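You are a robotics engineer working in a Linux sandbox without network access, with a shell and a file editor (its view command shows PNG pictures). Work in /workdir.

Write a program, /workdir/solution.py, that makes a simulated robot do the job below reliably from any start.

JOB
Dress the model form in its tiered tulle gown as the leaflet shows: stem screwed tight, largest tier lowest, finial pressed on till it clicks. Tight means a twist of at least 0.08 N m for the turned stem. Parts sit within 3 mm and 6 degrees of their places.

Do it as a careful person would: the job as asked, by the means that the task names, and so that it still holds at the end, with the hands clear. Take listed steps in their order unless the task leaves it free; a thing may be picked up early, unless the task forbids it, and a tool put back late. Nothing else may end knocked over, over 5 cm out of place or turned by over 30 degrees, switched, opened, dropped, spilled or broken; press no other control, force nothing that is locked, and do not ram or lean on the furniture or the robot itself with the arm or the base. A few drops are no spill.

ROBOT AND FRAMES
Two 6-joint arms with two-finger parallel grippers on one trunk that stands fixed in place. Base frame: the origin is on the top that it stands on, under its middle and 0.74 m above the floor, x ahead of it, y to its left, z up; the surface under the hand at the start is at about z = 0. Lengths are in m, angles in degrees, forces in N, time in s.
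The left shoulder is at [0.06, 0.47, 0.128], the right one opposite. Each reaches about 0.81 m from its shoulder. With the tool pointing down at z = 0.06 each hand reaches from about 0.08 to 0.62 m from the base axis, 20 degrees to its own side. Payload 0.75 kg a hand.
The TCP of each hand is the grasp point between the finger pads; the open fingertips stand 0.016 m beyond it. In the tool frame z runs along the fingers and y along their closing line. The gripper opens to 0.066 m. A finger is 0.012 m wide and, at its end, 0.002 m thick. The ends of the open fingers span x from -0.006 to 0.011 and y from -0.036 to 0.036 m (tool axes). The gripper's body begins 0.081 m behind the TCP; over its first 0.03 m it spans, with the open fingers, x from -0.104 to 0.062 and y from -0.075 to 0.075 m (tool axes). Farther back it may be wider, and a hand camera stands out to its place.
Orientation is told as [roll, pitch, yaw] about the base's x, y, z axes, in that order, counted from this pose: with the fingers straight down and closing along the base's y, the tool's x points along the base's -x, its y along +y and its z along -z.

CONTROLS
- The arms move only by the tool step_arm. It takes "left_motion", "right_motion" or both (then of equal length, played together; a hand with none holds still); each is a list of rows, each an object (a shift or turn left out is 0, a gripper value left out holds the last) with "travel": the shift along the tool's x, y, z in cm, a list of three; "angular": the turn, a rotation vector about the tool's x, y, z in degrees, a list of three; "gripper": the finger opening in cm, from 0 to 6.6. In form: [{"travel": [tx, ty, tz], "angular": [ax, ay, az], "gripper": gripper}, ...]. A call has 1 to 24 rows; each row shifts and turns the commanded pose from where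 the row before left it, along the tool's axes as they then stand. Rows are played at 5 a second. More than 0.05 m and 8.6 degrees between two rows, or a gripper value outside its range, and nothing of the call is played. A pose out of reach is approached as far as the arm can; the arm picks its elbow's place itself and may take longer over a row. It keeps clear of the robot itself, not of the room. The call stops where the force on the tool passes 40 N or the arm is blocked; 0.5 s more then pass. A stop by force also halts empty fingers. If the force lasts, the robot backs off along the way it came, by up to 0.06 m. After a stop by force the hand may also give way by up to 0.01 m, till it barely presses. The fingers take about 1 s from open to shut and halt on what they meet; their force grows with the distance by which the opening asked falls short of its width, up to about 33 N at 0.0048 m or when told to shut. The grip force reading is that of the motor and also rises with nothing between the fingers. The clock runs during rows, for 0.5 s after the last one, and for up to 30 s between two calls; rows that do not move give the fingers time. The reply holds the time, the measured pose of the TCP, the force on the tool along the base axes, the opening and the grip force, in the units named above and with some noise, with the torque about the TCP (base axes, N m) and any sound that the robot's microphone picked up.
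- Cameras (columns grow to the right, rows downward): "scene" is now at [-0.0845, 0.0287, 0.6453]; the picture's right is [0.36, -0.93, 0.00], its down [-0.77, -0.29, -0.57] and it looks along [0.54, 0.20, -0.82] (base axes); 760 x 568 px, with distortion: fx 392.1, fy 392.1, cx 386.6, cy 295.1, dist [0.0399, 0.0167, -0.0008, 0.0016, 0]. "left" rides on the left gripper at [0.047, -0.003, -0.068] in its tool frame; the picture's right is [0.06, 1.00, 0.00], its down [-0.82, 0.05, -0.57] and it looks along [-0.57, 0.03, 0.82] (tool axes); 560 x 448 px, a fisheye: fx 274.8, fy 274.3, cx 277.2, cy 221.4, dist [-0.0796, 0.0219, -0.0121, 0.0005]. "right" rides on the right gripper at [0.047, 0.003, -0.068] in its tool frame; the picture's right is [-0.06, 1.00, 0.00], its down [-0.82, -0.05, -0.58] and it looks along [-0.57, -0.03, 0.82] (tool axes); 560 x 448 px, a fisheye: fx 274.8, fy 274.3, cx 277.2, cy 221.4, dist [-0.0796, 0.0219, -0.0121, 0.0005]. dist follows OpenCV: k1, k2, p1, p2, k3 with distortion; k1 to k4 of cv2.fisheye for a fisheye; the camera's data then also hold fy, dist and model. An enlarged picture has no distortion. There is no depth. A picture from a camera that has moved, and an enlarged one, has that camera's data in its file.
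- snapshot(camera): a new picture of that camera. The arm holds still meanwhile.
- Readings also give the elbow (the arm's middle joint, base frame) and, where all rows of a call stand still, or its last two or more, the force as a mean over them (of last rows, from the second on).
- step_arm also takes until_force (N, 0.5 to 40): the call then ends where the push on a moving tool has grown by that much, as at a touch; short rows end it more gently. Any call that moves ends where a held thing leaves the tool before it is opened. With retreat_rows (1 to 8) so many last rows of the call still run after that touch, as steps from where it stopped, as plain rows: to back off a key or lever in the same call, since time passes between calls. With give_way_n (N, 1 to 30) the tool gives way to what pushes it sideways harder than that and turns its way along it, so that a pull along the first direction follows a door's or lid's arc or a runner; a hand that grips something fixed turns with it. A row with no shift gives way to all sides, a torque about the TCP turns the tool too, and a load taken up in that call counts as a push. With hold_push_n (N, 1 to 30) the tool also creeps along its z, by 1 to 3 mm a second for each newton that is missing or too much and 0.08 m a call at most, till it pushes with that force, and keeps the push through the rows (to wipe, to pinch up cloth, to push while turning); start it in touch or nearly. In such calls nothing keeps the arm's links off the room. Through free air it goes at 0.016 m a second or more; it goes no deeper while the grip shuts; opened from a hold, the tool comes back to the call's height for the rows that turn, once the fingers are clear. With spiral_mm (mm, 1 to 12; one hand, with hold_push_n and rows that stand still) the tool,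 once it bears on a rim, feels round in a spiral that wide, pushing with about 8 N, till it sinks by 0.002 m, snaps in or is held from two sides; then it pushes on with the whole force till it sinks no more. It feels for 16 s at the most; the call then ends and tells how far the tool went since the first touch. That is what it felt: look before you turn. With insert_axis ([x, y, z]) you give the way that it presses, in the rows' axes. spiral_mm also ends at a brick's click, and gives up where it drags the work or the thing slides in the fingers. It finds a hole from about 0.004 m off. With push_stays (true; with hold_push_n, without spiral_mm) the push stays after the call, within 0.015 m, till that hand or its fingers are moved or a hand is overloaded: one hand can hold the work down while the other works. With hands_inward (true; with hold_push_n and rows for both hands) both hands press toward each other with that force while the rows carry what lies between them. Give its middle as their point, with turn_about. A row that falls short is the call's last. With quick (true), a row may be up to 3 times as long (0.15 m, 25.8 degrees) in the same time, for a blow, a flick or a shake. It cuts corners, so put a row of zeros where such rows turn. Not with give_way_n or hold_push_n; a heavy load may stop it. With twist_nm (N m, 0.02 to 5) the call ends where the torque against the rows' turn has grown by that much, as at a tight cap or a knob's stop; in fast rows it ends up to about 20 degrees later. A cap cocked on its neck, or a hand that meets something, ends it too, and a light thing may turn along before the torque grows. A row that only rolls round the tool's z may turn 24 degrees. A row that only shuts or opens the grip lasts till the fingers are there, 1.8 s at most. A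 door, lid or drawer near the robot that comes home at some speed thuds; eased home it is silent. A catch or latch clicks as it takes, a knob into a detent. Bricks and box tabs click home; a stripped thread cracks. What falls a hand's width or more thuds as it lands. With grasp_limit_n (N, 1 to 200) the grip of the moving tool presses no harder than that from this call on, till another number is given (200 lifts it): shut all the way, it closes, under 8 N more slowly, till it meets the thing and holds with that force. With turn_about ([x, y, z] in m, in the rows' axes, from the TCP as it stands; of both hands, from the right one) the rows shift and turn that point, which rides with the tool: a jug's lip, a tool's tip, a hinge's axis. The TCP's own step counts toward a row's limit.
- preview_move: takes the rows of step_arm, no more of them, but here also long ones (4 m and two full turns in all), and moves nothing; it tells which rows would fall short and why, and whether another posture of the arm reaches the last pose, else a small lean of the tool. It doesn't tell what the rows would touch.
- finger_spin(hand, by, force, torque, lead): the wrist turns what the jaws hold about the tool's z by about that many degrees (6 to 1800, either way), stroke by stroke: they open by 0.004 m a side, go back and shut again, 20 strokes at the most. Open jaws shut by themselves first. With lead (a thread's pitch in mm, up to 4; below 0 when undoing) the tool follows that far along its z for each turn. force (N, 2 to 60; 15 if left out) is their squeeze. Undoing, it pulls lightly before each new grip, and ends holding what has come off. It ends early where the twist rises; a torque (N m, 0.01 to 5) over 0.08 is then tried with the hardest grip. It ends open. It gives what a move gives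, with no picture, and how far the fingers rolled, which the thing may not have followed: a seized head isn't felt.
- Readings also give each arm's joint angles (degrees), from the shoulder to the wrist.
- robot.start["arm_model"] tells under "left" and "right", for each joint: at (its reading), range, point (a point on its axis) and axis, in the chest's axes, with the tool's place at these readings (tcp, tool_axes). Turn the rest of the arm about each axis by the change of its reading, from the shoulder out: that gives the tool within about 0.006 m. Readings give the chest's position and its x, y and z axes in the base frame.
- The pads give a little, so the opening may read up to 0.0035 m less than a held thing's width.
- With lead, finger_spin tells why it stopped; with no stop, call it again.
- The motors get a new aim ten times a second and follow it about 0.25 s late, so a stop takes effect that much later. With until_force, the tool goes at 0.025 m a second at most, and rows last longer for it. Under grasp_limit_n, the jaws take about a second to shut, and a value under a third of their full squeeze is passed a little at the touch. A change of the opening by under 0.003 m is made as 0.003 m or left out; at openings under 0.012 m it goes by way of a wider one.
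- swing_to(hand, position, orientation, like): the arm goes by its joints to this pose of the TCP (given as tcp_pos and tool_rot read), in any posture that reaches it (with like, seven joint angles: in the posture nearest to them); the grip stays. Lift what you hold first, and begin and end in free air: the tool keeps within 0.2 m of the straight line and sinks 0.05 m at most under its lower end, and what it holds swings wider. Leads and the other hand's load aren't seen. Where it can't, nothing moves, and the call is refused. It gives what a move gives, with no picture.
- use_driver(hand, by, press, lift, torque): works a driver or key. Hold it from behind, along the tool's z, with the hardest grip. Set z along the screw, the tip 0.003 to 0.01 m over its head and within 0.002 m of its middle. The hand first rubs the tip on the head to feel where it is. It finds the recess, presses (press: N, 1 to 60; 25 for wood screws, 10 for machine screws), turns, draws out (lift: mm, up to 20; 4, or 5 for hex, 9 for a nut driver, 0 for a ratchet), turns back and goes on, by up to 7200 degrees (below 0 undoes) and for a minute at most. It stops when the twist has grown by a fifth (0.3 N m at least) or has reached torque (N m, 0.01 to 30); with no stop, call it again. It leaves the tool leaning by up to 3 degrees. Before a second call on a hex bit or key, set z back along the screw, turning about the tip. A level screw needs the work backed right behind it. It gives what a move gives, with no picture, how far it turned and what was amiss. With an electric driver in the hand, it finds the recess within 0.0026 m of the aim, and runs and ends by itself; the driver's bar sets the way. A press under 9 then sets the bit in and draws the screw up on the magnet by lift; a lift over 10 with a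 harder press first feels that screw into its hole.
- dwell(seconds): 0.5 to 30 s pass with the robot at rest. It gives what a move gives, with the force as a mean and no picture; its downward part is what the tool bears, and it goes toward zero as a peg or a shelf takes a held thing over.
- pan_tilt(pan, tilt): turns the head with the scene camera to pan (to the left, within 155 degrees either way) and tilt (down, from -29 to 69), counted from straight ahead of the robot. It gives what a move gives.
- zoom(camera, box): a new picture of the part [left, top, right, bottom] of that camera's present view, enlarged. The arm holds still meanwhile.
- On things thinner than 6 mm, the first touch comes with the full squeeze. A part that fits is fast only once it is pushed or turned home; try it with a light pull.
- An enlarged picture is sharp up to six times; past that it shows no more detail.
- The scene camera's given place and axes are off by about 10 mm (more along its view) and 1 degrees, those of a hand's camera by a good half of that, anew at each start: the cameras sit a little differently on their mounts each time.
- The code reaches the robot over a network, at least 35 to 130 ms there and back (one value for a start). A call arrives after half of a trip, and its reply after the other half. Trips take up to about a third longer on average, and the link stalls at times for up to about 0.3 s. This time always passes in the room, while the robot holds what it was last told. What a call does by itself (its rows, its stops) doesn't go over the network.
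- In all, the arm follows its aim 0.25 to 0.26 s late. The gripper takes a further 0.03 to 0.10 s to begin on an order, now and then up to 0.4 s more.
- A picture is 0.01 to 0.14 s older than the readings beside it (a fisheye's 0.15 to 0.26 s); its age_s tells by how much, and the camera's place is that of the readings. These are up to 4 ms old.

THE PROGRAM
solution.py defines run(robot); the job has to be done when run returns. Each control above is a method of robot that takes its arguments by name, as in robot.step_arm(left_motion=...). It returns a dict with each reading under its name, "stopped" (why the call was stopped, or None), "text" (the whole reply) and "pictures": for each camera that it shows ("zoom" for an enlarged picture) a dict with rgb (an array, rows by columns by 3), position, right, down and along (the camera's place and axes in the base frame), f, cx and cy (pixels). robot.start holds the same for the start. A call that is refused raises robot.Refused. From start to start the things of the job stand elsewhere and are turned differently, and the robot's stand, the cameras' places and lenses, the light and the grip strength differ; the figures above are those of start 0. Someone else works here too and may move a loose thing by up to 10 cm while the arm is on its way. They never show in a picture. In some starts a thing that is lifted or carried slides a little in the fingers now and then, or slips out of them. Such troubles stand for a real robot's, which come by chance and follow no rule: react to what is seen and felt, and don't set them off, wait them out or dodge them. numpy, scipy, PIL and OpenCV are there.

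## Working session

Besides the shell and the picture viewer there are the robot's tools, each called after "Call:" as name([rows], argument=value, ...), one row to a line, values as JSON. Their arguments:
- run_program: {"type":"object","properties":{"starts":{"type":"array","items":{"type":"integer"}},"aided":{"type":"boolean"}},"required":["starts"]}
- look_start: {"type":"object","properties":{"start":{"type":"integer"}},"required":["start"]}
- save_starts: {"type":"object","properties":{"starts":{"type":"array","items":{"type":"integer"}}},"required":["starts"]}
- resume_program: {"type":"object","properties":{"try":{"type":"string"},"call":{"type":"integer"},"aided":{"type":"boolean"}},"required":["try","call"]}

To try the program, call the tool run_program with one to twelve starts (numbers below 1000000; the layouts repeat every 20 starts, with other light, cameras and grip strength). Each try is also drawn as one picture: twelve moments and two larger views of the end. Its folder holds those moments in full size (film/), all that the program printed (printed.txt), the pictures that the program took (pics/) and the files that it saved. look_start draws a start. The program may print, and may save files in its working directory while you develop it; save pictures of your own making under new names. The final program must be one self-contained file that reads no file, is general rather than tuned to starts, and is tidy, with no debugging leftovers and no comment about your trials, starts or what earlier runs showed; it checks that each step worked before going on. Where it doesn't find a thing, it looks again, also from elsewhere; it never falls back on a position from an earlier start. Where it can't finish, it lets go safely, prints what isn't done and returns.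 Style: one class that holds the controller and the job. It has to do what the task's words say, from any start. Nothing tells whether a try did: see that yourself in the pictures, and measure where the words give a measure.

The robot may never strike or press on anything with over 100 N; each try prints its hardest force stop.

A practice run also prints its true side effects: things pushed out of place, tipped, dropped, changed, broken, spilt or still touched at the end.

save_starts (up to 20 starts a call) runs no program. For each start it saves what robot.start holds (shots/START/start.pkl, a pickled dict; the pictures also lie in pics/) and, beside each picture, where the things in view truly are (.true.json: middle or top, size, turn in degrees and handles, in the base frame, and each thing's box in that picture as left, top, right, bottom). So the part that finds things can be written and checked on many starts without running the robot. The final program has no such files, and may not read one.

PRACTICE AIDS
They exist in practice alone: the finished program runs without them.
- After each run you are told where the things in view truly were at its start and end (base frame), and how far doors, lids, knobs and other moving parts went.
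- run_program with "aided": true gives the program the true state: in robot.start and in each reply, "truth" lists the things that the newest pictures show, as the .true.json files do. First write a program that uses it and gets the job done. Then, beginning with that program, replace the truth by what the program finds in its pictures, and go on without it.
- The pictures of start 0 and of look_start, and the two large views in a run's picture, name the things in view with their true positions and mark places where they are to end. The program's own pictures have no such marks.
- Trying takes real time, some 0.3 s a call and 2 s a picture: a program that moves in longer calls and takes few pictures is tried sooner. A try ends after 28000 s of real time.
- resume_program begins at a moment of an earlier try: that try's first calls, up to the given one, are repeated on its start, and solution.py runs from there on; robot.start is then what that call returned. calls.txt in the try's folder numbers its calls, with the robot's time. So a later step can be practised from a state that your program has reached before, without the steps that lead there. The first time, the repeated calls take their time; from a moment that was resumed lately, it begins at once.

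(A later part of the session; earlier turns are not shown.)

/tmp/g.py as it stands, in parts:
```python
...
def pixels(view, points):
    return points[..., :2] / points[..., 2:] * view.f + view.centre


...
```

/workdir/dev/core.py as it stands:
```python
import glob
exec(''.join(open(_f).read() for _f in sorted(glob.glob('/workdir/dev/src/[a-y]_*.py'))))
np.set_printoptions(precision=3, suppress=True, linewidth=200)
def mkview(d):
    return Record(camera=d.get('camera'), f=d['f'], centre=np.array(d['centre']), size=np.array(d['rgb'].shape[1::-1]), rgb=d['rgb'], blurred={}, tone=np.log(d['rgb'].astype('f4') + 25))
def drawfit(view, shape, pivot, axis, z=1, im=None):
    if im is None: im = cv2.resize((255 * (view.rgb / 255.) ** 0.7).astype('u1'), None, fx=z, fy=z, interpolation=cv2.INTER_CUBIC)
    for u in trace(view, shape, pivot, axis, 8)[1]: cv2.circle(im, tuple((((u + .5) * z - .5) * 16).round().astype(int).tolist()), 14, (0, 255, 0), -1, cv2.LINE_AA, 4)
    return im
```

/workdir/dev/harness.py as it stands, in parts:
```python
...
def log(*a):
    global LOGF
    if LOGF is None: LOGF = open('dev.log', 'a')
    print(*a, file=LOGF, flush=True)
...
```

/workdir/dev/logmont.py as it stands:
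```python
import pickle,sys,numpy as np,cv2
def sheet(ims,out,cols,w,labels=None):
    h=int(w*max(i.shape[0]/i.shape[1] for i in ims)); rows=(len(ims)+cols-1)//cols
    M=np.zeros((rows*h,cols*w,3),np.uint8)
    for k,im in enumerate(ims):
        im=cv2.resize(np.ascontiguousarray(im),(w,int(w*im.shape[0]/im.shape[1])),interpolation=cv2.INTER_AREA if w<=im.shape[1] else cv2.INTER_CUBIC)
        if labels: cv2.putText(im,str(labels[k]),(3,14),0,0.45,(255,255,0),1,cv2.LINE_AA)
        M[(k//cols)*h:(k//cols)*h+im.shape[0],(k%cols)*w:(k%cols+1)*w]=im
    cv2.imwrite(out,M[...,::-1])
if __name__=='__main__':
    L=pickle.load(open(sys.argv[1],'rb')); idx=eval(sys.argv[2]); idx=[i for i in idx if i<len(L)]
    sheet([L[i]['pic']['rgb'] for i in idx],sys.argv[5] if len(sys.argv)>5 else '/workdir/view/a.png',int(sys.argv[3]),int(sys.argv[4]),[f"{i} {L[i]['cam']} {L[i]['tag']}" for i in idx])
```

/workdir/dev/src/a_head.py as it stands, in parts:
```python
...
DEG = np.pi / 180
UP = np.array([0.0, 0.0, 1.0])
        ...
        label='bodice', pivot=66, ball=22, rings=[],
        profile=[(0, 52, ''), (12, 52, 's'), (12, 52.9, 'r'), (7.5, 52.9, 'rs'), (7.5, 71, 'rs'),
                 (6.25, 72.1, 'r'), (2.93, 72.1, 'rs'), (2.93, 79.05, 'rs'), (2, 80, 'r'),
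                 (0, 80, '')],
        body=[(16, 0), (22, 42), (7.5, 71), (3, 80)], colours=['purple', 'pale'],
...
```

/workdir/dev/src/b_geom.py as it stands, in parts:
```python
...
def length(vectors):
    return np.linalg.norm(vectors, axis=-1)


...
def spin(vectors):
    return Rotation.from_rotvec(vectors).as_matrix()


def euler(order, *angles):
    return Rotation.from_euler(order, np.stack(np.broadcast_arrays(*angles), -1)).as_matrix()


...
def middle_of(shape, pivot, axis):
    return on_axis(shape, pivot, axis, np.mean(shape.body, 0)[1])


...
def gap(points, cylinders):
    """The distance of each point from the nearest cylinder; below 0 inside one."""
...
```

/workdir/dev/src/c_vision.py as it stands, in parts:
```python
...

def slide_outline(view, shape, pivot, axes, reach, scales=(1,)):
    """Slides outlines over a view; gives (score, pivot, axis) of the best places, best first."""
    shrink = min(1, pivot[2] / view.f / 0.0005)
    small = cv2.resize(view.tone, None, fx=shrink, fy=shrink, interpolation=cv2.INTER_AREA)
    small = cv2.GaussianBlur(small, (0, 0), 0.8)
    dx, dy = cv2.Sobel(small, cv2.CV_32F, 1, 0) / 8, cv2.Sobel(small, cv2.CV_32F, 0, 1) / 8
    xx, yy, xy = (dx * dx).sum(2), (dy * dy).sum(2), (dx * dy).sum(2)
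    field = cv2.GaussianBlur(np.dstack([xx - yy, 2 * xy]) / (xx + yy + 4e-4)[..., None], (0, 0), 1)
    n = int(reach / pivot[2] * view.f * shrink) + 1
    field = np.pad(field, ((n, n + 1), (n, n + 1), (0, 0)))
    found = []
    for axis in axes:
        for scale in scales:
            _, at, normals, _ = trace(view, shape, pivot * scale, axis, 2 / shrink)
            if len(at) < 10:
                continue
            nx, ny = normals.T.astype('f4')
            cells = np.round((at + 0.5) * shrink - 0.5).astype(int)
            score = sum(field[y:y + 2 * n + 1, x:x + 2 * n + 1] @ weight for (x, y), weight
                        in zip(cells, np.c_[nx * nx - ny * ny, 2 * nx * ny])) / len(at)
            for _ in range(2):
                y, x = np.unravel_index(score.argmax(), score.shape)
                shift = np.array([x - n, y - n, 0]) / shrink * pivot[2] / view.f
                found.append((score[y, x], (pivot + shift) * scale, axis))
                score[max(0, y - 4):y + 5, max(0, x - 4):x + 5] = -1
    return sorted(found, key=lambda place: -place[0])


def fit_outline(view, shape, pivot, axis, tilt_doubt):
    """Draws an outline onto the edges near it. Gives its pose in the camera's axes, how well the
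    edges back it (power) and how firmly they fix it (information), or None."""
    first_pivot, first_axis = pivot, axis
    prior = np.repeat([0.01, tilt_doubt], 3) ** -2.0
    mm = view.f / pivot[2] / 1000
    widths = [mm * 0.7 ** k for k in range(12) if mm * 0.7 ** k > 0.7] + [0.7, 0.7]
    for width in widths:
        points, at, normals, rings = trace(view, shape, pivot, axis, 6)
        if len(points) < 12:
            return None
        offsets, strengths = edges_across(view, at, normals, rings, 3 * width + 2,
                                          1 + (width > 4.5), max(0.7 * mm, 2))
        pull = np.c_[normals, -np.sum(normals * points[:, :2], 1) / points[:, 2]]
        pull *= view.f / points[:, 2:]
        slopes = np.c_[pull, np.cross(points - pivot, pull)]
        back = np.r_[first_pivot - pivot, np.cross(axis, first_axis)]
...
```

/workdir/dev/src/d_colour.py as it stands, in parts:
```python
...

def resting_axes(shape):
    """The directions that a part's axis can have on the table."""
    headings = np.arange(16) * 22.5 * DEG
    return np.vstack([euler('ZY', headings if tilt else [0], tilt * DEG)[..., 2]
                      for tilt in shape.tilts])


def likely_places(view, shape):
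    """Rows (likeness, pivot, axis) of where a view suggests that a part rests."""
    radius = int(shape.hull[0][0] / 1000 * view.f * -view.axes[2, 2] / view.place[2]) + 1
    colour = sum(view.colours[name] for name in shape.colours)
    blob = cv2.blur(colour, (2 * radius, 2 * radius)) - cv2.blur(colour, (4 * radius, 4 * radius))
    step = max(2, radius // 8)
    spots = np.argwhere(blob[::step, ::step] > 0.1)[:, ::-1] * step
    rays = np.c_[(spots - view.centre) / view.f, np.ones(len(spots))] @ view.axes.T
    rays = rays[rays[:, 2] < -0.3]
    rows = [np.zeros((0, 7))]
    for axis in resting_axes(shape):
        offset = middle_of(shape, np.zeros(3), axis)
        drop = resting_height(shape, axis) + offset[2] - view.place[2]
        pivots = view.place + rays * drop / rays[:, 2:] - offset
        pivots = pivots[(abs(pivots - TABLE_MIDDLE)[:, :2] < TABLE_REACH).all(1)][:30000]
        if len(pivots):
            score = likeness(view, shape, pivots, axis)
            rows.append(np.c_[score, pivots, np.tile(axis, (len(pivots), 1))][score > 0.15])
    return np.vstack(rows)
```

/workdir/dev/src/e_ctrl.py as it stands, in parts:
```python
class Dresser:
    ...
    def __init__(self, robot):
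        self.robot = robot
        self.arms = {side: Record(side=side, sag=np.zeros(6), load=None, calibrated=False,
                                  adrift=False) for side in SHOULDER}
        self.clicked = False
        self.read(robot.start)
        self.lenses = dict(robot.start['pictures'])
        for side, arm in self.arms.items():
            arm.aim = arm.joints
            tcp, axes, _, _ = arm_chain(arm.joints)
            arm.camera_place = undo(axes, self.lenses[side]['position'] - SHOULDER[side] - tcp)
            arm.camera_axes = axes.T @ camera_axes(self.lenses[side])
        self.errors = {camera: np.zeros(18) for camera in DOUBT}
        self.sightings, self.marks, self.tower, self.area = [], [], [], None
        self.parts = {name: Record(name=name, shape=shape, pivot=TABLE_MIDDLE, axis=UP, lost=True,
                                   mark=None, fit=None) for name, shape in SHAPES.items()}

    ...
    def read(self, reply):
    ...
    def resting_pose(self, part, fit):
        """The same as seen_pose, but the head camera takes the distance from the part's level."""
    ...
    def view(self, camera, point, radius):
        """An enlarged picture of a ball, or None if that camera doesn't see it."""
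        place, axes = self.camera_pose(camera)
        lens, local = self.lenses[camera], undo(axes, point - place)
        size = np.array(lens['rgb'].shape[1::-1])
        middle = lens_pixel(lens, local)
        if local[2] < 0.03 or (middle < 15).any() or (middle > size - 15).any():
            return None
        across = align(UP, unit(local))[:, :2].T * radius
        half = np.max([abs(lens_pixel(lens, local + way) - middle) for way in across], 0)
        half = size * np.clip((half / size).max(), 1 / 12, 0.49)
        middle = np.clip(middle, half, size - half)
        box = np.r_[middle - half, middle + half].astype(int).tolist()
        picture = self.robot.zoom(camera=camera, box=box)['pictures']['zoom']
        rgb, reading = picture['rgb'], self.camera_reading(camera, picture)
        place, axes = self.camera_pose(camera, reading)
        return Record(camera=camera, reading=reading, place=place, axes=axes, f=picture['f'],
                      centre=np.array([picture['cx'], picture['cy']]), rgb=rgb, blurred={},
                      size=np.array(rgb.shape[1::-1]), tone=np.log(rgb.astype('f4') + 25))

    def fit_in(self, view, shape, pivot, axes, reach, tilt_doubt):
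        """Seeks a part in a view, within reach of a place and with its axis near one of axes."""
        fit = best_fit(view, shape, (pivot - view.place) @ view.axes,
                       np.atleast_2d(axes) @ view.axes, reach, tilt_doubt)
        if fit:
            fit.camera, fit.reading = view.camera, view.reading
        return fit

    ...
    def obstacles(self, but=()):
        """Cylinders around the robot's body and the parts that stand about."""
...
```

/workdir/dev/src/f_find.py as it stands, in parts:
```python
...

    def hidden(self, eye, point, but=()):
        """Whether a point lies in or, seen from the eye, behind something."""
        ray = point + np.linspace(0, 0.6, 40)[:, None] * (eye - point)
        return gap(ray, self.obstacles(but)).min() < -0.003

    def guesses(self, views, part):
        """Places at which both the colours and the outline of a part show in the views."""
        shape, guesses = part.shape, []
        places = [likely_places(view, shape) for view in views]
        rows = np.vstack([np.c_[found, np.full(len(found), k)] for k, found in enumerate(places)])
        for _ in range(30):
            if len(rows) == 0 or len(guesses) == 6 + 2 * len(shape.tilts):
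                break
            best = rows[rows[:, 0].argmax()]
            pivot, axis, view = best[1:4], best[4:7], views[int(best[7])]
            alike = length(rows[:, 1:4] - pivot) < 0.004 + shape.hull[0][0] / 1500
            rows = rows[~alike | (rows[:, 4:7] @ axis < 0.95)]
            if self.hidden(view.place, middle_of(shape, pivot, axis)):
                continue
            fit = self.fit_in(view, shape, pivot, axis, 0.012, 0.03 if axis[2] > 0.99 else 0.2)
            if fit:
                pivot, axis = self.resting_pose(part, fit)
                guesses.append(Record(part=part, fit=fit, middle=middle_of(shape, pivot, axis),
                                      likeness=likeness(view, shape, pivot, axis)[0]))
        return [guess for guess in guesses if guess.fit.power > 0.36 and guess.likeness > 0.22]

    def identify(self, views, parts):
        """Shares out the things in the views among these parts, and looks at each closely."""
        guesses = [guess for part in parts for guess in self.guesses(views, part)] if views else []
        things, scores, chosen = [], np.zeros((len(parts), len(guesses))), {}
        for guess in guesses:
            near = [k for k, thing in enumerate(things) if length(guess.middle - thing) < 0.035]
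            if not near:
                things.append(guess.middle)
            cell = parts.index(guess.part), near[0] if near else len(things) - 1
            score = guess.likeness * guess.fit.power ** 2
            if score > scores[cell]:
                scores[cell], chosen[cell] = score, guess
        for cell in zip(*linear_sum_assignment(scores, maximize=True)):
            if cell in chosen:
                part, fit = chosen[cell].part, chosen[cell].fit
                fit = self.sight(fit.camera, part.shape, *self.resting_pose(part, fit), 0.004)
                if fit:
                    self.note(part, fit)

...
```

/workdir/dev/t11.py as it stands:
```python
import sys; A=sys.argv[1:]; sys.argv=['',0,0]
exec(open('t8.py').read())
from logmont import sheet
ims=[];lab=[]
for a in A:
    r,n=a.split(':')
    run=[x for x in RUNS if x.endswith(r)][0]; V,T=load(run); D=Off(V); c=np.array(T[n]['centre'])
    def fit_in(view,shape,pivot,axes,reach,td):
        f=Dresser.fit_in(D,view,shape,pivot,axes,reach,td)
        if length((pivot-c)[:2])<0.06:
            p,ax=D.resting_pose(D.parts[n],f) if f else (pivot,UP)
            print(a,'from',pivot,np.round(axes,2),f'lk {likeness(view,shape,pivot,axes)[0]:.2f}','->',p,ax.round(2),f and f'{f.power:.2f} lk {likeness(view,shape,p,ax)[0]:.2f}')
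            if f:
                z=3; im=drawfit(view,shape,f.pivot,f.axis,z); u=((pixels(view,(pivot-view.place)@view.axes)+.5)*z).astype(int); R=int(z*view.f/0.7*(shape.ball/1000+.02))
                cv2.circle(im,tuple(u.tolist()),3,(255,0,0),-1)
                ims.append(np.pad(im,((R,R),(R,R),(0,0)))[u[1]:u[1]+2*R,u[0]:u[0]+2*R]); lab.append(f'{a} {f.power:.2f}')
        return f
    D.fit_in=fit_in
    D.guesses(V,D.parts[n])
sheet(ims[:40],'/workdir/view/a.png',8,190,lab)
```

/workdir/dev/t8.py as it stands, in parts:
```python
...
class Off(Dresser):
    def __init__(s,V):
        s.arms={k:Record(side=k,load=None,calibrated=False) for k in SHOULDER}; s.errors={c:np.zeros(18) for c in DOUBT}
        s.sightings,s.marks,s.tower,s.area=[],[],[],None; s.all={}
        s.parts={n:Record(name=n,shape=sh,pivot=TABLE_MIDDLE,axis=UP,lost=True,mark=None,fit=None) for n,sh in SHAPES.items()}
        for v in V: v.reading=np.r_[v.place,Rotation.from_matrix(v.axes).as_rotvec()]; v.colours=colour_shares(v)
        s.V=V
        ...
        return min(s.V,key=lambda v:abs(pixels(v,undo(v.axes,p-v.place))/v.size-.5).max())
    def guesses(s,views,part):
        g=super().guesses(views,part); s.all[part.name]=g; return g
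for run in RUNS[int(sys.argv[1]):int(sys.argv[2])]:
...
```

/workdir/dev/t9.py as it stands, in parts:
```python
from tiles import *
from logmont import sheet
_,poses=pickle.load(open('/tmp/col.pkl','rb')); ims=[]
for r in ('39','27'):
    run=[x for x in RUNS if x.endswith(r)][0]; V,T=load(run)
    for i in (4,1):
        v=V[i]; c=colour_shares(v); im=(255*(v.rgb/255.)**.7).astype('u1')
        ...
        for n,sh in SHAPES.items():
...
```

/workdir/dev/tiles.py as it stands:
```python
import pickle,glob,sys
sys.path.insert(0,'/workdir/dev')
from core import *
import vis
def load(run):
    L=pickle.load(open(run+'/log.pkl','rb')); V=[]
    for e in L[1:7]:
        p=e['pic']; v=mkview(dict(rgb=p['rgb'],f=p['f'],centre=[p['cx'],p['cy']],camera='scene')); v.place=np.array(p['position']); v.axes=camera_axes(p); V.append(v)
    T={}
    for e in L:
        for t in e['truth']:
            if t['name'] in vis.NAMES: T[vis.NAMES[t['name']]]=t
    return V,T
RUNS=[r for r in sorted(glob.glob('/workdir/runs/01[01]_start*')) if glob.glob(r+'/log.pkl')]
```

View /workdir/view/a.png

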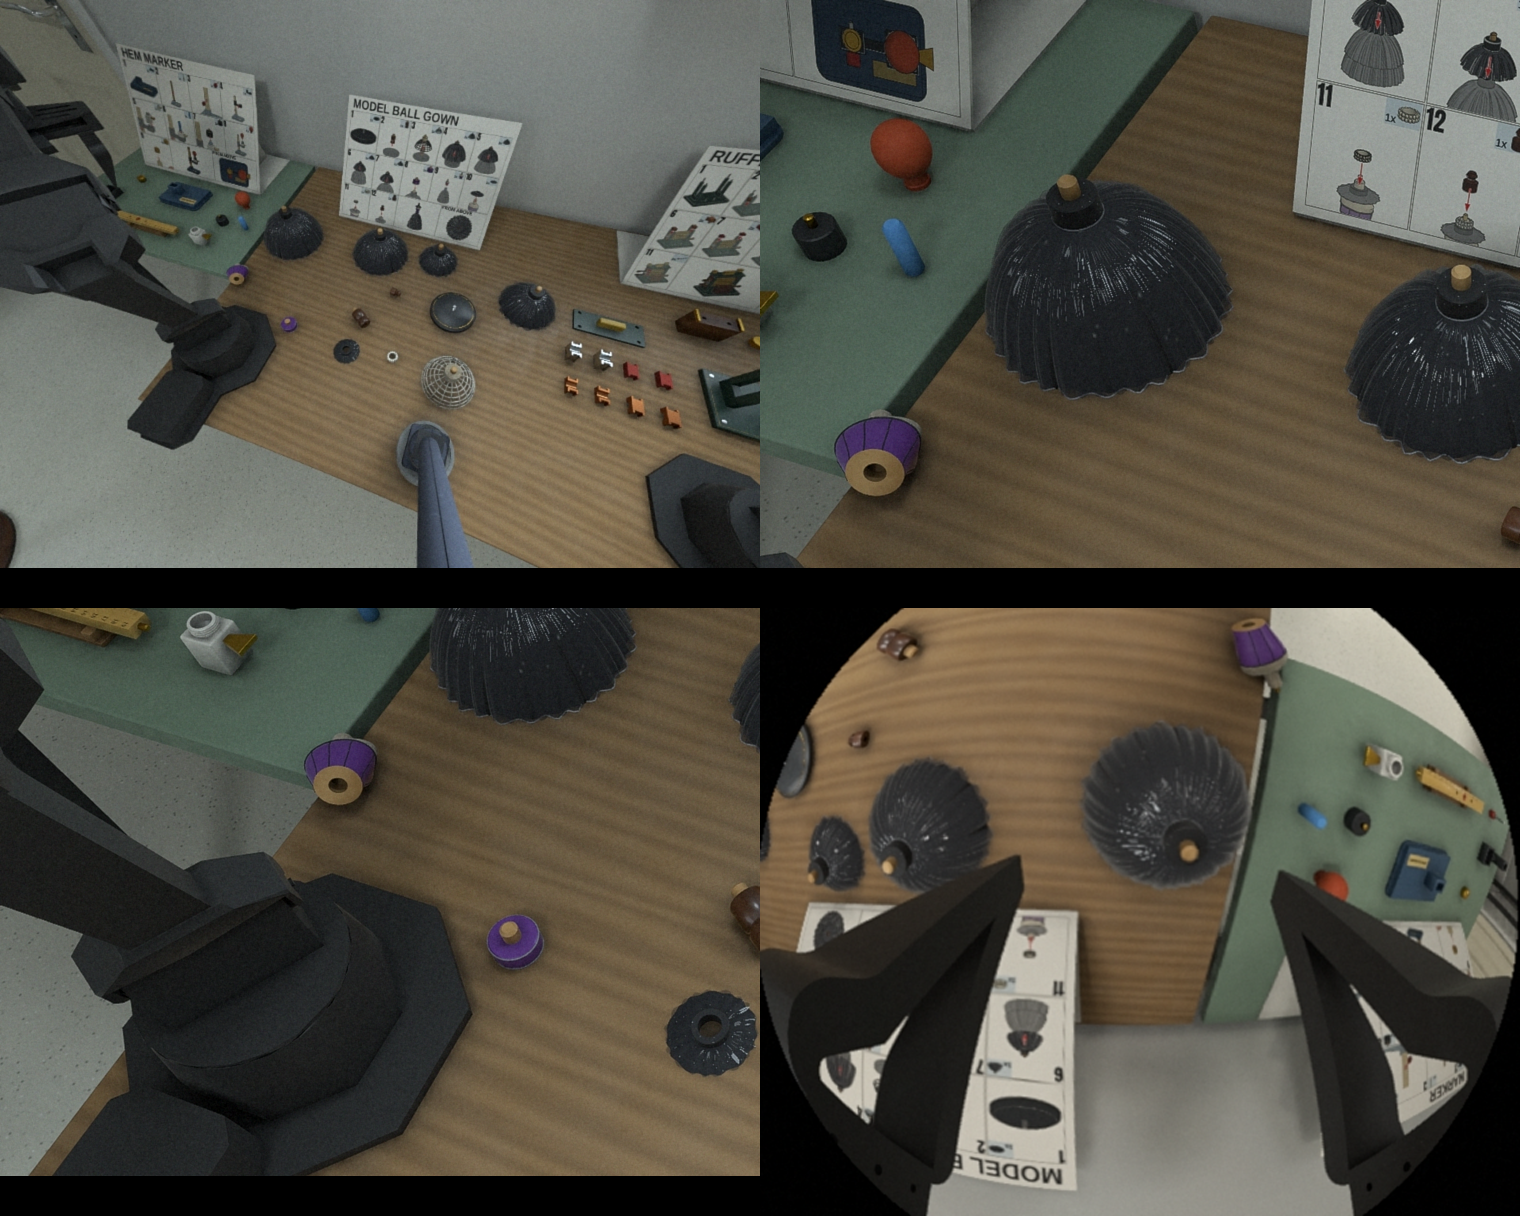

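```bash
cd /workdir/dev; python3 - <<'E'
import re
def sub(f,a,b):
    s=open(f).read(); assert s.count(a)==1,(f,a,s.count(a)); open(f,'w').write(s.replace(a,b))
sub('src/a_head.py',"""        profile=[(0, 52, ''), (12, 52, 's'), (12, 52.9, 'r'), (7.5, 52.9, 'rs'), (7.5, 71, 'rs'),
                 (6.25, 72.1, 'r'), (2.93, 72.1, 'rs'), (2.93, 79.05, 'rs'), (2, 80, 'r'),
                 (0, 80, '')],""","""        profile=[(0, 12, ''), (6.3, 12, ''), (6.3, 0, 'r'), (15.5, 0, 'r'), (22, 42, ''),
                 (12, 52, 's'), (12, 52.9, 'r'), (7.5, 52.9, 'rs'), (7.5, 71, 'rs'),
                 (6.25, 72.1, 'r'), (2.93, 72.1, 'rs'), (2.93, 79.05, 'rs'), (2, 80, 'r'),
                 (0, 80, '')],""")
sub('src/c_vision.py',"""def slide_outline(view, shape, pivot, axes, reach, scales=(1,)):
    \"\"\"Slides outlines over a view; gives (score, pivot, axis) of the best places, best first.\"\"\"
    shrink = min(1, pivot[2] / view.f / 0.0005)
    small = cv2.resize(view.tone, None, fx=shrink, fy=shrink, interpolation=cv2.INTER_AREA)
    small = cv2.GaussianBlur(small, (0, 0), 0.8)
    dx, dy = cv2.Sobel(small, cv2.CV_32F, 1, 0) / 8, cv2.Sobel(small, cv2.CV_32F, 0, 1) / 8
    xx, yy, xy = (dx * dx).sum(2), (dy * dy).sum(2), (dx * dy).sum(2)
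    field = cv2.GaussianBlur(np.dstack([xx - yy, 2 * xy]) / (xx + yy + 4e-4)[..., None], (0, 0), 1)
    n = int(reach / pivot[2] * view.f * shrink) + 1
    field = np.pad(field, ((n, n + 1), (n, n + 1), (0, 0)))
""","""def edge_field(view, shrink):
    \"\"\"The direction of the edges in a shrunk view, as cosine and sine of twice its angle.\"\"\"
    if shrink not in view.fields:
        small = cv2.resize(view.tone, None, fx=shrink, fy=shrink, interpolation=cv2.INTER_AREA)
        small = cv2.GaussianBlur(small, (0, 0), 0.8)
        dx, dy = cv2.Sobel(small, cv2.CV_32F, 1, 0) / 8, cv2.Sobel(small, cv2.CV_32F, 0, 1) / 8
        xx, yy, xy = (dx * dx).sum(2), (dy * dy).sum(2), (dx * dy).sum(2)
        field = np.dstack([xx - yy, 2 * xy]) / (xx + yy + 4e-4)[..., None]
        view.fields[shrink] = cv2.GaussianBlur(field, (0, 0), 1)
    return view.fields[shrink]


def slide_outline(view, shape, pivot, axes, reach, scales=(1,)):
    \"\"\"Slides outlines over a view; gives (score, pivot, axis) of the best places, best first.\"\"\"
    shrink = min(1, pivot[2] / view.f / 0.0005)
    n = int(reach / pivot[2] * view.f * shrink) + 1
    field = np.pad(edge_field(view, shrink), ((n, n + 1), (n, n + 1), (0, 0)))
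""")
sub('src/c_vision.py',"""    widths = [mm * 0.7 ** k for k in range(12) if mm * 0.7 ** k > 0.7] + [0.7, 0.7]
    for width in widths:
""","""    widths = max(mm, 2) * 0.7 ** np.arange(12)
    for width in [*widths[widths > 0.7], 0.7, 0.7]:
""")
sub('src/e_ctrl.py',"""centre=np.array([picture['cx'], picture['cy']]), rgb=rgb, blurred={},
                      size=np.array(rgb.shape[1::-1]), tone=np.log(rgb.astype('f4') + 25))""",
"""centre=np.array([picture['cx'], picture['cy']]), rgb=rgb, blurred={},
                      fields={}, size=np.array(rgb.shape[1::-1]), tone=np.log(rgb + np.float32(25)))""")
sub('core.py',"blurred={}, ","blurred={}, fields={}, ")
sub('src/d_colour.py','''def resting_axes(shape):
    """The directions that a part's axis can have on the table."""
    headings = np.arange(16) * 22.5 * DEG
    return np.vstack([euler('ZY', headings if tilt else [0], tilt * DEG)[..., 2]
                      for tilt in shape.tilts])


def likely_places(view, shape):
    """Rows (likeness, pivot, axis) of where a view suggests that a part rests."""
''','''def tilted_axes(tilt, count):
    """The directions that an axis with a tilt (degrees) can have."""
    return euler('ZY', np.arange(count if tilt else 1) * 2 * np.pi / count, tilt * DEG)[..., 2]


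def likely_places(view, shape, tilt):
    """Rows (likeness, middle) of where a view suggests that a part rests with a tilt."""
''')
sub('src/d_colour.py',"""    rows = [np.zeros((0, 7))]
    for axis in resting_axes(shape):""","""    rows = [np.zeros((0, 4))]
    for axis in tilted_axes(tilt, 8):""")
sub('src/d_colour.py',"np.c_[score, pivots, np.tile(axis, (len(pivots), 1))][score > 0.15]","np.c_[score, pivots + offset][score > 0.15]")
s=open('src/f_find.py').read()
i=s.index("    def hidden("); j=s.index("    def identify(")
s=s[:i]+'''    def hidden(self, eye, point, but=()):
        """Whether a point lies in or, seen from the eye, behind a part or an arm's base."""
        ray = point + np.linspace(0, 0.6, 40)[:, None] * (eye - point)
        return gap(ray, self.obstacles(but)[1:]).min() < -0.003

    def guesses(self, views, part, tilt):
        """Places at which both the colours and the outline of a part show in the views."""
        shape, axes, guesses = part.shape, tilted_axes(tilt, 36), []
        offset = np.mean([middle_of(shape, np.zeros(3), axis) for axis in axes], 0)
        reach = 0.012 + length(middle_of(shape, np.zeros(3), axes[0]) - offset)
        places = [likely_places(view, shape, tilt) for view in views]
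        rows = np.vstack([np.c_[found, np.full(len(found), k)] for k, found in enumerate(places)])
        while len(rows) and len(guesses) < (4 if tilt else 7):
            best = rows[rows[:, 0].argmax()]
            middle, view = best[1:4], views[int(best[4])]
            rows = rows[length(rows[:, 1:4] - middle) > 0.004 + shape.hull[0][0] / 1200]
            if self.hidden(view.place, middle) or any(
                    length(middle - place) < 0.03 for place in part.mistaken.get(view.camera, [])):
                continue
            fit = self.fit_in(view, shape, middle - offset, axes, reach, 0.2 if tilt else 0.03)
            if fit:
                pivot, axis = self.resting_pose(part, fit)
                guesses.append(Record(part=part, fit=fit, middle=middle_of(shape, pivot, axis),
                                      likeness=likeness(view, shape, pivot, axis)[0]))
        return [guess for guess in guesses if guess.fit.power > 0.36 and guess.likeness > 0.22]

'''+s[j:]
s=s.replace("""        guesses = [guess for part in parts for guess in self.guesses(views, part)] if views else []
""","""        guesses = [guess for part in parts for tilt in part.shape.tilts if views
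                   for guess in self.guesses(views, part, tilt)]
""")
open('src/f_find.py','w').write(s)
sub('src/e_ctrl.py',"mark=None, fit=None) for name","mark=None, fit=None, mistaken={})\n                      for name")
s=open('t8.py').read()
s=s.replace("mark=None,fit=None)","mark=None,fit=None,mistaken={})").replace("""    def guesses(s,views,part):
        g=super().guesses(views,part); s.all[part.name]=g; return g""","""    def guesses(s,views,part,tilt):
        g=super().guesses(views,part,tilt); s.all[part.name]=s.all.get(part.name,[])+g; return g""")
open('t8.py','w').write(s)
E
export OMP_NUM_THREADS=1; (python3 t8.py 0 9 > /tmp/a.txt 2>&1 &  python3 t8.py 9 20 > /tmp/b.txt 2>&1; wait); cat /tmp/a.txt /tmp/b.txt
```

```text
20 7s fo 79,71 st 61,47 ca 43,61 la 79,57/66,61 la 93,57/60,54 me 90,54 sm 84,57 sa 86,59 bo 74,43/28,38 ru 97,64 ch 46,52 fi 81,62/30,38
21 7s fo 78,71/65,44 st 84,47 ca 39,54 la 83,59 la 91,56/68,55 me 88,55/54,52 sm 85,53 sa 86,53 bo 66,48 ru 95,64/26,41 ch 66,41 fi 38,37/25,36
22 8s fo 87,72 st 71,56 ca 39,55 la 90,61/63,60 la 90,58/56,59 me 90,58/45,58 sm 84,58 sa 85,51 bo 72,61/39,42 ru 92,62/30,38 ch 46,51/41,38 fi 79,62/59,41
23 8s fo 77,71 st!LOST - ca 38,58 la 89,57 la 88,57/57,54 me 87,52/46,50 sm 85,51/35,37 sa 88,56 bo 71,55 ru 95,65/28,38 ch 55,40 fi 79,62
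25 8s fo 75,54 st!LOST - ca 42,66 la 82,59 la 93,58/58,57 me 85,56/48,56 sm 85,56 sa 83,55 bo 72,49/26,46 ru 96,69/22,38 ch 70,53 fi 77,64/22,47
26 7s fo 80,72 st 81,46 ca 44,61 la 81,60/68,54 la 86,59/65,56 me 91,55/49,56 sm 87,55 sa 85,50 bo 72,51/23,39 ru 88,53 ch 71,49 fi!LOST -/47,40
27 7s fo 79,67 st 73,53 ca 40,60 la 78,62/78,51 la 87,53/65,57 me 85,56/51,52 sm 85,54 sa 86,53 bo 70,46 ru 85,55 ch 67,44 fi 74,61
28 7s fo 77,71/66,37 st 66,58 ca 47,58 la 83,59/72,59 la 89,56/62,55 me 92,54 sm 86,58 sa 88,43 bo 43,54 ru 94,62 ch 63,48/46,43 fi 72,71/45,38
29 8s fo 76,68/65,39 st 66,60 ca 44,59 la 79,60/72,58 la 94,59/63,60 me 93,57/46,60 sm 88,61 sa 88,51 bo 68,50/57,40 ru 96,65 ch 51,67 fi 78,63/28,38
31 7s fo 76,68 st 63,52 ca 49,62 la 87,63 la 88,58/56,56 me 91,59 sm 81,56 sa 87,42 bo 70,56 ru 95,63/27,38 ch 69,52/33,47 fi 75,63/39,38
32 8s fo 72,74 st 69,54 ca 50,55 la 77,56/69,55 la 92,55/65,56 me 92,59/47,49 sm 89,50 sa 87,56/55,39 bo!LOST - ru 96,60/25,38 ch 50,46 fi 72,61
33 7s fo 76,70 st 66,58 ca 41,56 la 78,61/69,56 la 96,57/61,55 me 91,55/47,52 sm 88,54 sa 89,54 bo 72,58/45,36 ru 89,59/28,40 ch 68,51 fi 78,74
34 7s fo 76,73 st!LOST - ca 32,61 la 80,57/73,56 la 95,56/65,54 me 88,56 sm 86,57 sa 87,51 bo 76,53/30,44 ru 96,59 ch 47,43 fi 77,65/48,41
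35 7s fo 80,68 st 72,53 ca 28,60 la 79,60/51,54 la 84,57/65,55 me 90,55 sm 90,55 sa 87,53 bo 67,56/37,38 ru 93,62/28,43 ch 67,51/35,40 fi 68,64/34,39
36 7s fo 77,65 st 63,59 ca 44,64 la 88,63/24,37 la 89,58/61,60 me 91,59/39,57 sm 87,57 sa 86,58 bo 73,53/32,50 ru 91,61/27,43 ch 62,46 fi 80,62/23,43
38 7s fo 75,65 st 65,52 ca 40,64 la 90,60/62,57 la 89,59/60,61 me 92,63/49,58 sm 85,57 sa 87,57 bo 75,50/26,38 ru 95,64/28,38 ch 68,50 fi 80,69/48,42
39 7s fo 69,69/63,37 st 69,51 ca!LOST - la 53,58/74,54 la 68,56/74,57 me 73,58/46,54 sm 78,53 sa 86,49 bo!WRONG -/56,42 ru 83,52 ch 61,47 fi 48,43
```

```bash
cd /workdir/dev; sed -i "s/print(a,'from',pivot,np.round(axes,2),f'lk {likeness(view,shape,pivot,axes)\[0\]:.2f}','->'/print(a,'from',pivot,'->'/; s/    D.guesses(V,D.parts\[n\])/    [D.guesses(V,D.parts[n],t) for t in SHAPES[n].tilts]/" t11.py; python3 t11.py 23:stem 25:stem 34:stem 26:finial 21:finial 39:finial 39:cage 32:bodice 39:bodice 39:largest
```

```text
23:stem from [0.295 0.189 0.026] -> [0.283 0.187 0.026] [0. 0. 1.] 0.25 lk 0.21
23:stem from [0.307 0.178 0.026] -> [0.294 0.176 0.026] [0. 0. 1.] 0.24 lk 0.25
23:stem from [0.285 0.201 0.026] -> [0.283 0.188 0.026] [0. 0. 1.] 0.22 lk 0.21
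23:stem from [0.284 0.171 0.026] -> [0.294 0.176 0.026] [0. 0. 1.] 0.24 lk 0.24
23:stem from [0.3   0.187 0.013] -> [0.29  0.189 0.014] [ 0.7   0.71 -0.04] 0.26 lk 0.21
23:stem from [0.288 0.175 0.013] -> [0.291 0.189 0.014] [ 0.73  0.68 -0.03] 0.23 lk 0.22
25:stem from [0.183 0.244 0.026] -> [0.166 0.247 0.026] [0. 0. 1.] 0.27 lk 0.23
25:stem from [0.17  0.256 0.026] -> [0.166 0.247 0.026] [0. 0. 1.] 0.24 lk 0.23
25:stem from [0.194 0.233 0.026] -> [0.184 0.233 0.026] [0. 0. 1.] 0.25 lk 0.26
25:stem from [0.172 0.23  0.026] -> [0.181 0.237 0.026] [0. 0. 1.] 0.27 lk 0.34
25:stem from [0.183 0.249 0.013] -> [0.188 0.256 0.018] [0.76 0.63 0.18] 0.28 lk 0.33
25:stem from [0.169 0.262 0.013] -> [0.188 0.256 0.018] [0.76 0.63 0.18] 0.29 lk 0.33
25:stem from [0.171 0.237 0.013] -> [0.167 0.237 0.018] [-0.53 -0.83  0.18] 0.27 lk 0.28
34:stem from [0.214 0.183 0.026] -> [0.217 0.185 0.026] [0. 0. 1.] 0.30 lk 0.40
34:stem from [0.199 0.182 0.026] -> [0.192 0.176 0.026] [0. 0. 1.] 0.23 lk 0.18
34:stem from [0.21  0.199 0.026] -> [0.203 0.183 0.026] [0. 0. 1.] 0.30 lk 0.35
34:stem from [0.229 0.19  0.026] -> [0.217 0.185 0.026] [0. 0. 1.] 0.36 lk 0.42
34:stem from [0.213 0.184 0.013] -> [0.221 0.188 0.014] [ 0.95  0.3  -0.02] 0.57 lk 0.00
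34:stem from [0.231 0.19  0.014] -> [0.221 0.188 0.014] [ 0.95  0.3  -0.01] 0.58 lk 0.00
26:finial from [0.056 0.354 0.013] -> [0.057 0.353 0.013] [0. 0. 1.] 0.32 lk 0.49
26:finial from [0.044 0.354 0.013] -> [0.057 0.353 0.013] [0. 0. 1.] 0.31 lk 0.48
26:finial from [0.05  0.354 0.01 ] -> [0.056 0.358 0.01 ] [ 0.32 -0.94 -0.13] 0.32 lk 0.20
21:finial from [0.29  0.425 0.013] -> [0.286 0.42  0.013] [0. 0. 1.] 0.30 lk 0.32
21:finial from [0.274 0.422 0.013] -> [0.286 0.42  0.013] [0. 0. 1.] 0.30 lk 0.31
21:finial from [0.284 0.428 0.01 ] -> [0.291 0.423 0.01 ] [ 0.79  0.61 -0.11] 0.37 lk 0.38
21:finial from [0.285 0.415 0.01 ] -> [0.291 0.423 0.01 ] [ 0.81  0.59 -0.07] 0.35 lk 0.42
39:finial from [0.149 0.116 0.013] -> [0.149 0.115 0.013] [0. 0. 1.] 0.36 lk 0.55
39:finial from [0.137 0.122 0.013] -> [0.136 0.125 0.013] [0. 0. 1.] 0.42 lk 0.26
39:finial from [0.143 0.12  0.01 ] -> [0.153 0.108 0.011] [ 0.6  -0.8   0.09] 0.43 lk 0.48
39:finial from [0.149 0.109 0.01 ] -> [0.153 0.108 0.011] [ 0.6  -0.8   0.08] 0.42 lk 0.45
39:cage from [ 0.241 -0.121  0.06 ] -> [ 0.233 -0.116  0.06 ] [0. 0. 1.] 0.51 lk 0.07
39:bodice from [0.194 0.552 0.066] -> [0.193 0.56  0.066] [0. 0. 1.] 0.56 lk 0.00
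39:bodice from [0.19  0.556 0.025] -> [0.19  0.537 0.024] [ 0.94 -0.32  0.1 ] 0.34 lk 0.00
39:bodice from [0.195 0.579 0.011] -> [0.222 0.612 0.013] [ 0.52  0.8  -0.31] 0.37 lk 0.17
39:largest from [0.518 0.466 0.098] -> [0.52  0.471 0.098] [0. 0. 1.] 0.58 lk 0.53
```

View /workdir/view/a.png

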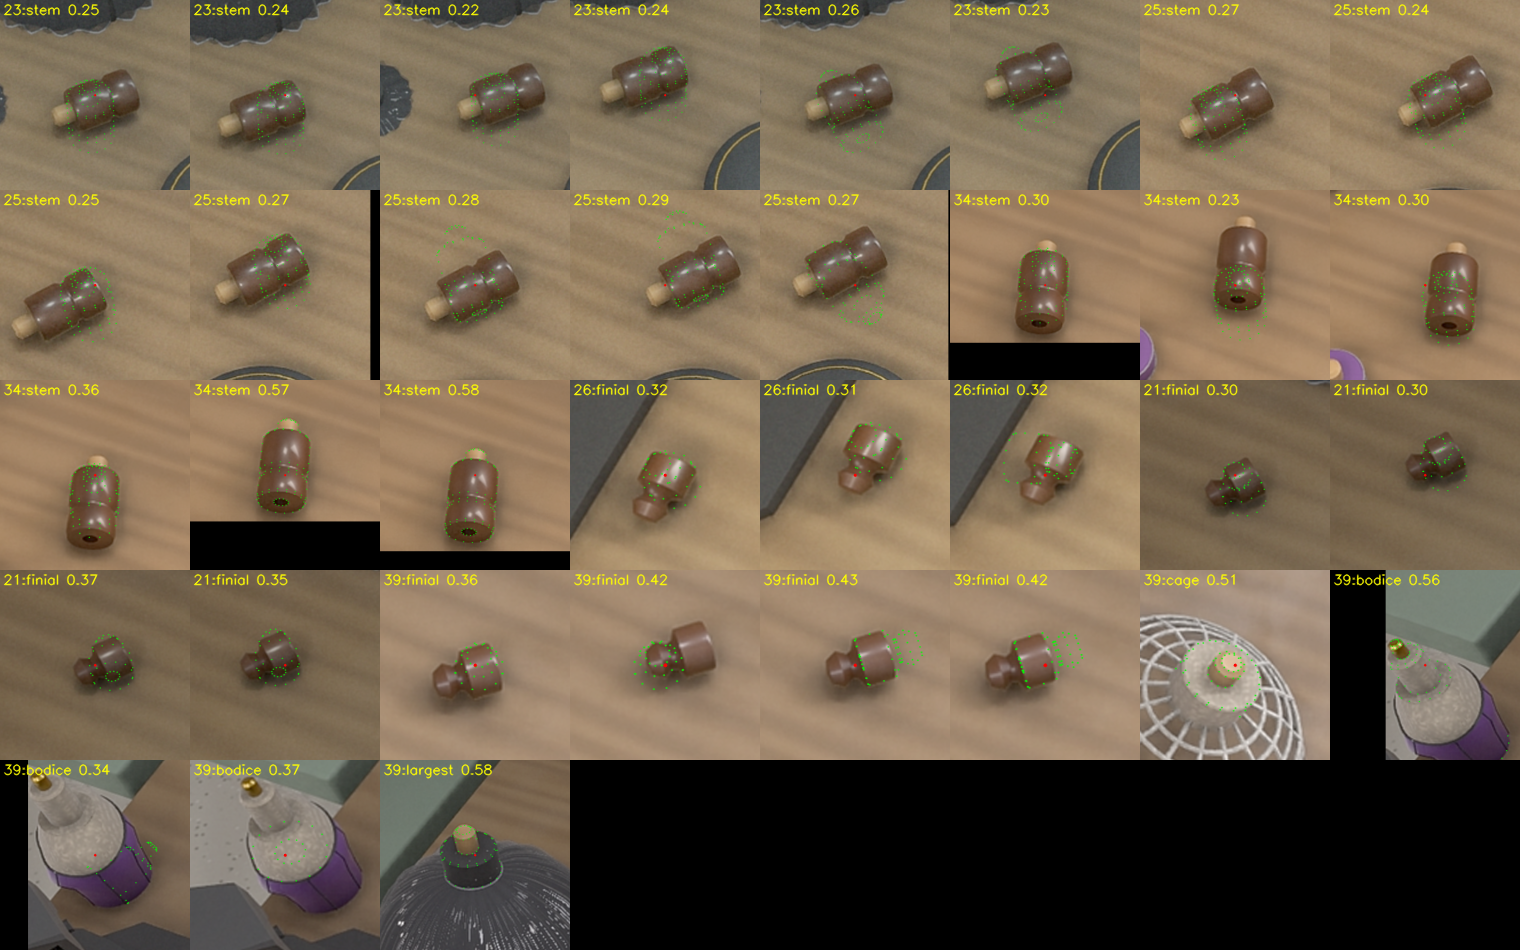

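```bash
cd /workdir/dev; python3 - <<'E'
def sub(f,a,b):
    s=open(f).read(); assert s.count(a)==1,(f,a,s.count(a)); open(f,'w').write(s.replace(a,b))
sub('src/d_colour.py','''def tilted_axes(tilt, count):
    """The directions that an axis with a tilt (degrees) can have."""
    return euler('ZY', np.arange(count if tilt else 1) * 2 * np.pi / count, tilt * DEG)[..., 2]


def likely_places(view, shape, tilt):
    """Rows (likeness, middle) of where a view suggests that a part rests with a tilt."""
''','''def likely_places(view, shape, tilt):
    """Rows (likeness, pivot, axis) of where a view suggests that a part rests with a tilt."""
''')
sub('src/d_colour.py',"""    rows = [np.zeros((0, 4))]
    for axis in tilted_axes(tilt, 8):""","""    rows = [np.zeros((0, 7))]
    for axis in euler('ZY', np.arange(16 if tilt else 1) * 22.5 * DEG, tilt * DEG)[..., 2]:""")
sub('src/d_colour.py',"np.c_[score, pivots + offset][score > 0.15]","np.c_[score, pivots, np.tile(axis, (len(pivots), 1))][score > 0.15]")
s=open('src/f_find.py').read()
i=s.index("    def guesses("); j=s.index("    def identify(")
s=s[:i]+'''    def guesses(self, views, part, tilt):
        """Places at which both the colours and the outline of a part show in the views."""
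        shape, guesses = part.shape, []
        fan = spin(np.arange(-14, 15, 7)[:, None] * DEG * UP) if tilt else np.eye(3)
        rows = np.vstack([likely_places(view, shape, tilt) for view in views])
        while len(rows) and len(guesses) < 8:
            pivot, axis = rows[rows[:, 0].argmax(), 1:].reshape(2, 3)
            alike = length(rows[:, 1:4] - pivot) < 0.008 + shape.hull[0][0] / 1200
            rows = rows[~alike | (rows[:, 4:] @ axis < 0.6)]
            middle = middle_of(shape, pivot, axis)
            view = min(views, key=lambda view: abs(
                pixels(view, (middle - view.place) @ view.axes) / view.size - 0.5).max())
            if self.hidden(view.place, middle) or any(
                    length(pivot - place) < 0.03 for place in part.mistaken.get(view.camera, [])):
                continue
            reach = 0.004 + shape.hull[0][0] / 5000 + 0.006 * (len(shape.colours) > 1)
            fit = self.fit_in(view, shape, pivot, fan @ axis, reach, 0.2 if tilt else 0.03)
            if fit:
                pivot, axis = self.resting_pose(part, fit)
                guesses.append(Record(part=part, fit=fit, middle=middle_of(shape, pivot, axis),
                                      likeness=likeness(view, shape, pivot, axis)[0]))
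        return [guess for guess in guesses if guess.fit.power > 0.36 and guess.likeness > 0.22]

'''+s[j:]
open('src/f_find.py','w').write(s)
E
export OMP_NUM_THREADS=1; (python3 t8.py 0 9 > /tmp/a.txt 2>&1 &  python3 t8.py 9 20 > /tmp/b.txt 2>&1; wait); cat /tmp/a.txt /tmp/b.txt
sed -i "s/for r in ('39','27'):/for r in ('39','32'):/; s/for i in (4,1):/for i in {'39':(0,5),'32':(2,)}[r]:/" t9.py; python3 t9.py
```

```text
20 8s fo 79,71 st 62,44 ca 43,61 la 79,57/66,61 la 93,57/59,55 me 90,54 sm 84,56 sa 86,59 bo 76,48/53,38 ru 97,64/24,38 ch 46,43 fi 77,60/30,44
21 7s fo 80,70/65,44 st 78,45 ca 39,54 la 83,59/69,54 la 91,56/68,55 me 88,55/53,51 sm 85,53 sa 86,51 bo 66,48/30,48 ru 95,66/27,39 ch 66,41/41,38 fi 73,48
22 8s fo 87,72 st 65,54 ca 39,55 la 90,61/63,60 la 90,58/56,59 me 90,58/45,57 sm 84,58 sa 85,53 bo 69,60/57,37 ru 92,62/29,47 ch 41,44/29,37 fi 79,63/40,46
23 8s fo 78,70/35,36 st 71,43 ca 38,58 la 89,57/61,56 la 88,57/57,57 me 87,52/46,59 sm 83,55 sa 88,53 bo 69,55/31,37 ru 96,65/24,39 ch 51,38 fi 76,63
25 8s fo 75,54 st 68,43 ca 42,66/25,38 la 82,59/68,57 la 93,58/58,56 me 85,56/48,56 sm 84,57 sa 83,55 bo 69,51/42,46 ru 96,69/29,39 ch 70,53 fi 74,66
26 7s fo 80,72 st 81,47 ca 44,61 la 81,60/68,54 la 86,59/65,55 me 91,55/49,55 sm 87,55 sa 85,50 bo 66,50/29,44 ru 88,53 ch 72,44 fi 78,50/47,38
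27 8s fo 79,67 st 62,54 ca 40,60 la 78,62/78,51 la 87,53/65,54 me 85,56/52,51 sm 85,54/43,42 sa 86,53 bo 70,46/22,57 ru 85,55/24,38 ch 58,45 fi 69,64
28 7s fo 76,69 st 57,56 ca 47,58 la 83,58/72,59 la 89,56/62,54 me 92,54/51,58 sm 86,58 sa 88,43 bo 43,54/41,37 ru 94,62/34,39 ch 52,52/46,43 fi 72,69
29 7s fo 73,68/65,39 st 65,60 ca 44,59 la 79,60/72,58 la 94,59/63,59 me 93,57/46,60 sm 89,60 sa 88,51 bo 66,51/32,44 ru 95,60/31,41 ch 51,67 fi 74,66
31 8s fo 76,68 st 59,51 ca 48,64 la 87,63/65,57 la 88,58/56,58 me 91,59/32,55 sm 81,56 sa 87,42 bo 70,56/38,37 ru 95,61 ch 66,56/23,46 fi 75,63/31,37
32 8s fo 72,74 st 63,55 ca 47,57 la 77,56/70,54 la 92,55/65,57 me 92,59/45,55 sm 88,57 sa 87,57/52,37 bo!LOST - ru 96,60/26,39 ch 45,44 fi 72,61/41,37
33 8s fo 78,72 st!LOST 37,36 ca 41,56 la 78,61/69,56 la 96,57/61,55 me 91,55/46,51 sm 88,52 sa 89,53 bo 72,58 ru 89,59/28,40 ch 62,54/35,40 fi 71,74/48,37
34 7s fo 75,70 st 68,60 ca 32,61 la 80,57/73,57 la 95,56/65,54 me 88,56/36,56 sm 84,56/29,36 sa 87,50 bo 74,52/28,38 ru 96,59/25,42 ch 47,43/22,45 fi 77,65/59,41
35 7s fo 80,63 st 72,53 ca 28,59 la 79,59/62,52 la 84,55/65,55 me 90,55 sm 90,55 sa 87,51 bo 69,57/36,37 ru 94,62/30,42 ch 67,51/36,39 fi 64,60/66,36
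36 7s fo 78,67 st 63,60 ca 44,64 la 88,63/66,56 la 89,58/61,59 me 91,58/38,56 sm 87,57 sa 87,57 bo 70,54/34,36 ru 93,61/27,43 ch 56,57 fi 81,59/48,41
38 8s fo 77,71 st 67,47 ca 40,64 la 90,60/49,65 la 89,59/60,63 me 92,63/50,57 sm 85,56 sa 87,57 bo 75,50/30,39 ru 95,64/29,40 ch 68,50 fi 80,69/47,43
39 7s fo 71,65/63,37 st 71,46 ca!LOST - la 53,58/74,54 la 68,54/74,57 me 74,58/43,54 sm 80,52/26,37 sa 86,48 bo 44,56/55,44 ru 77,59 ch 57,43/28,38 fi 79,52/59,39
```

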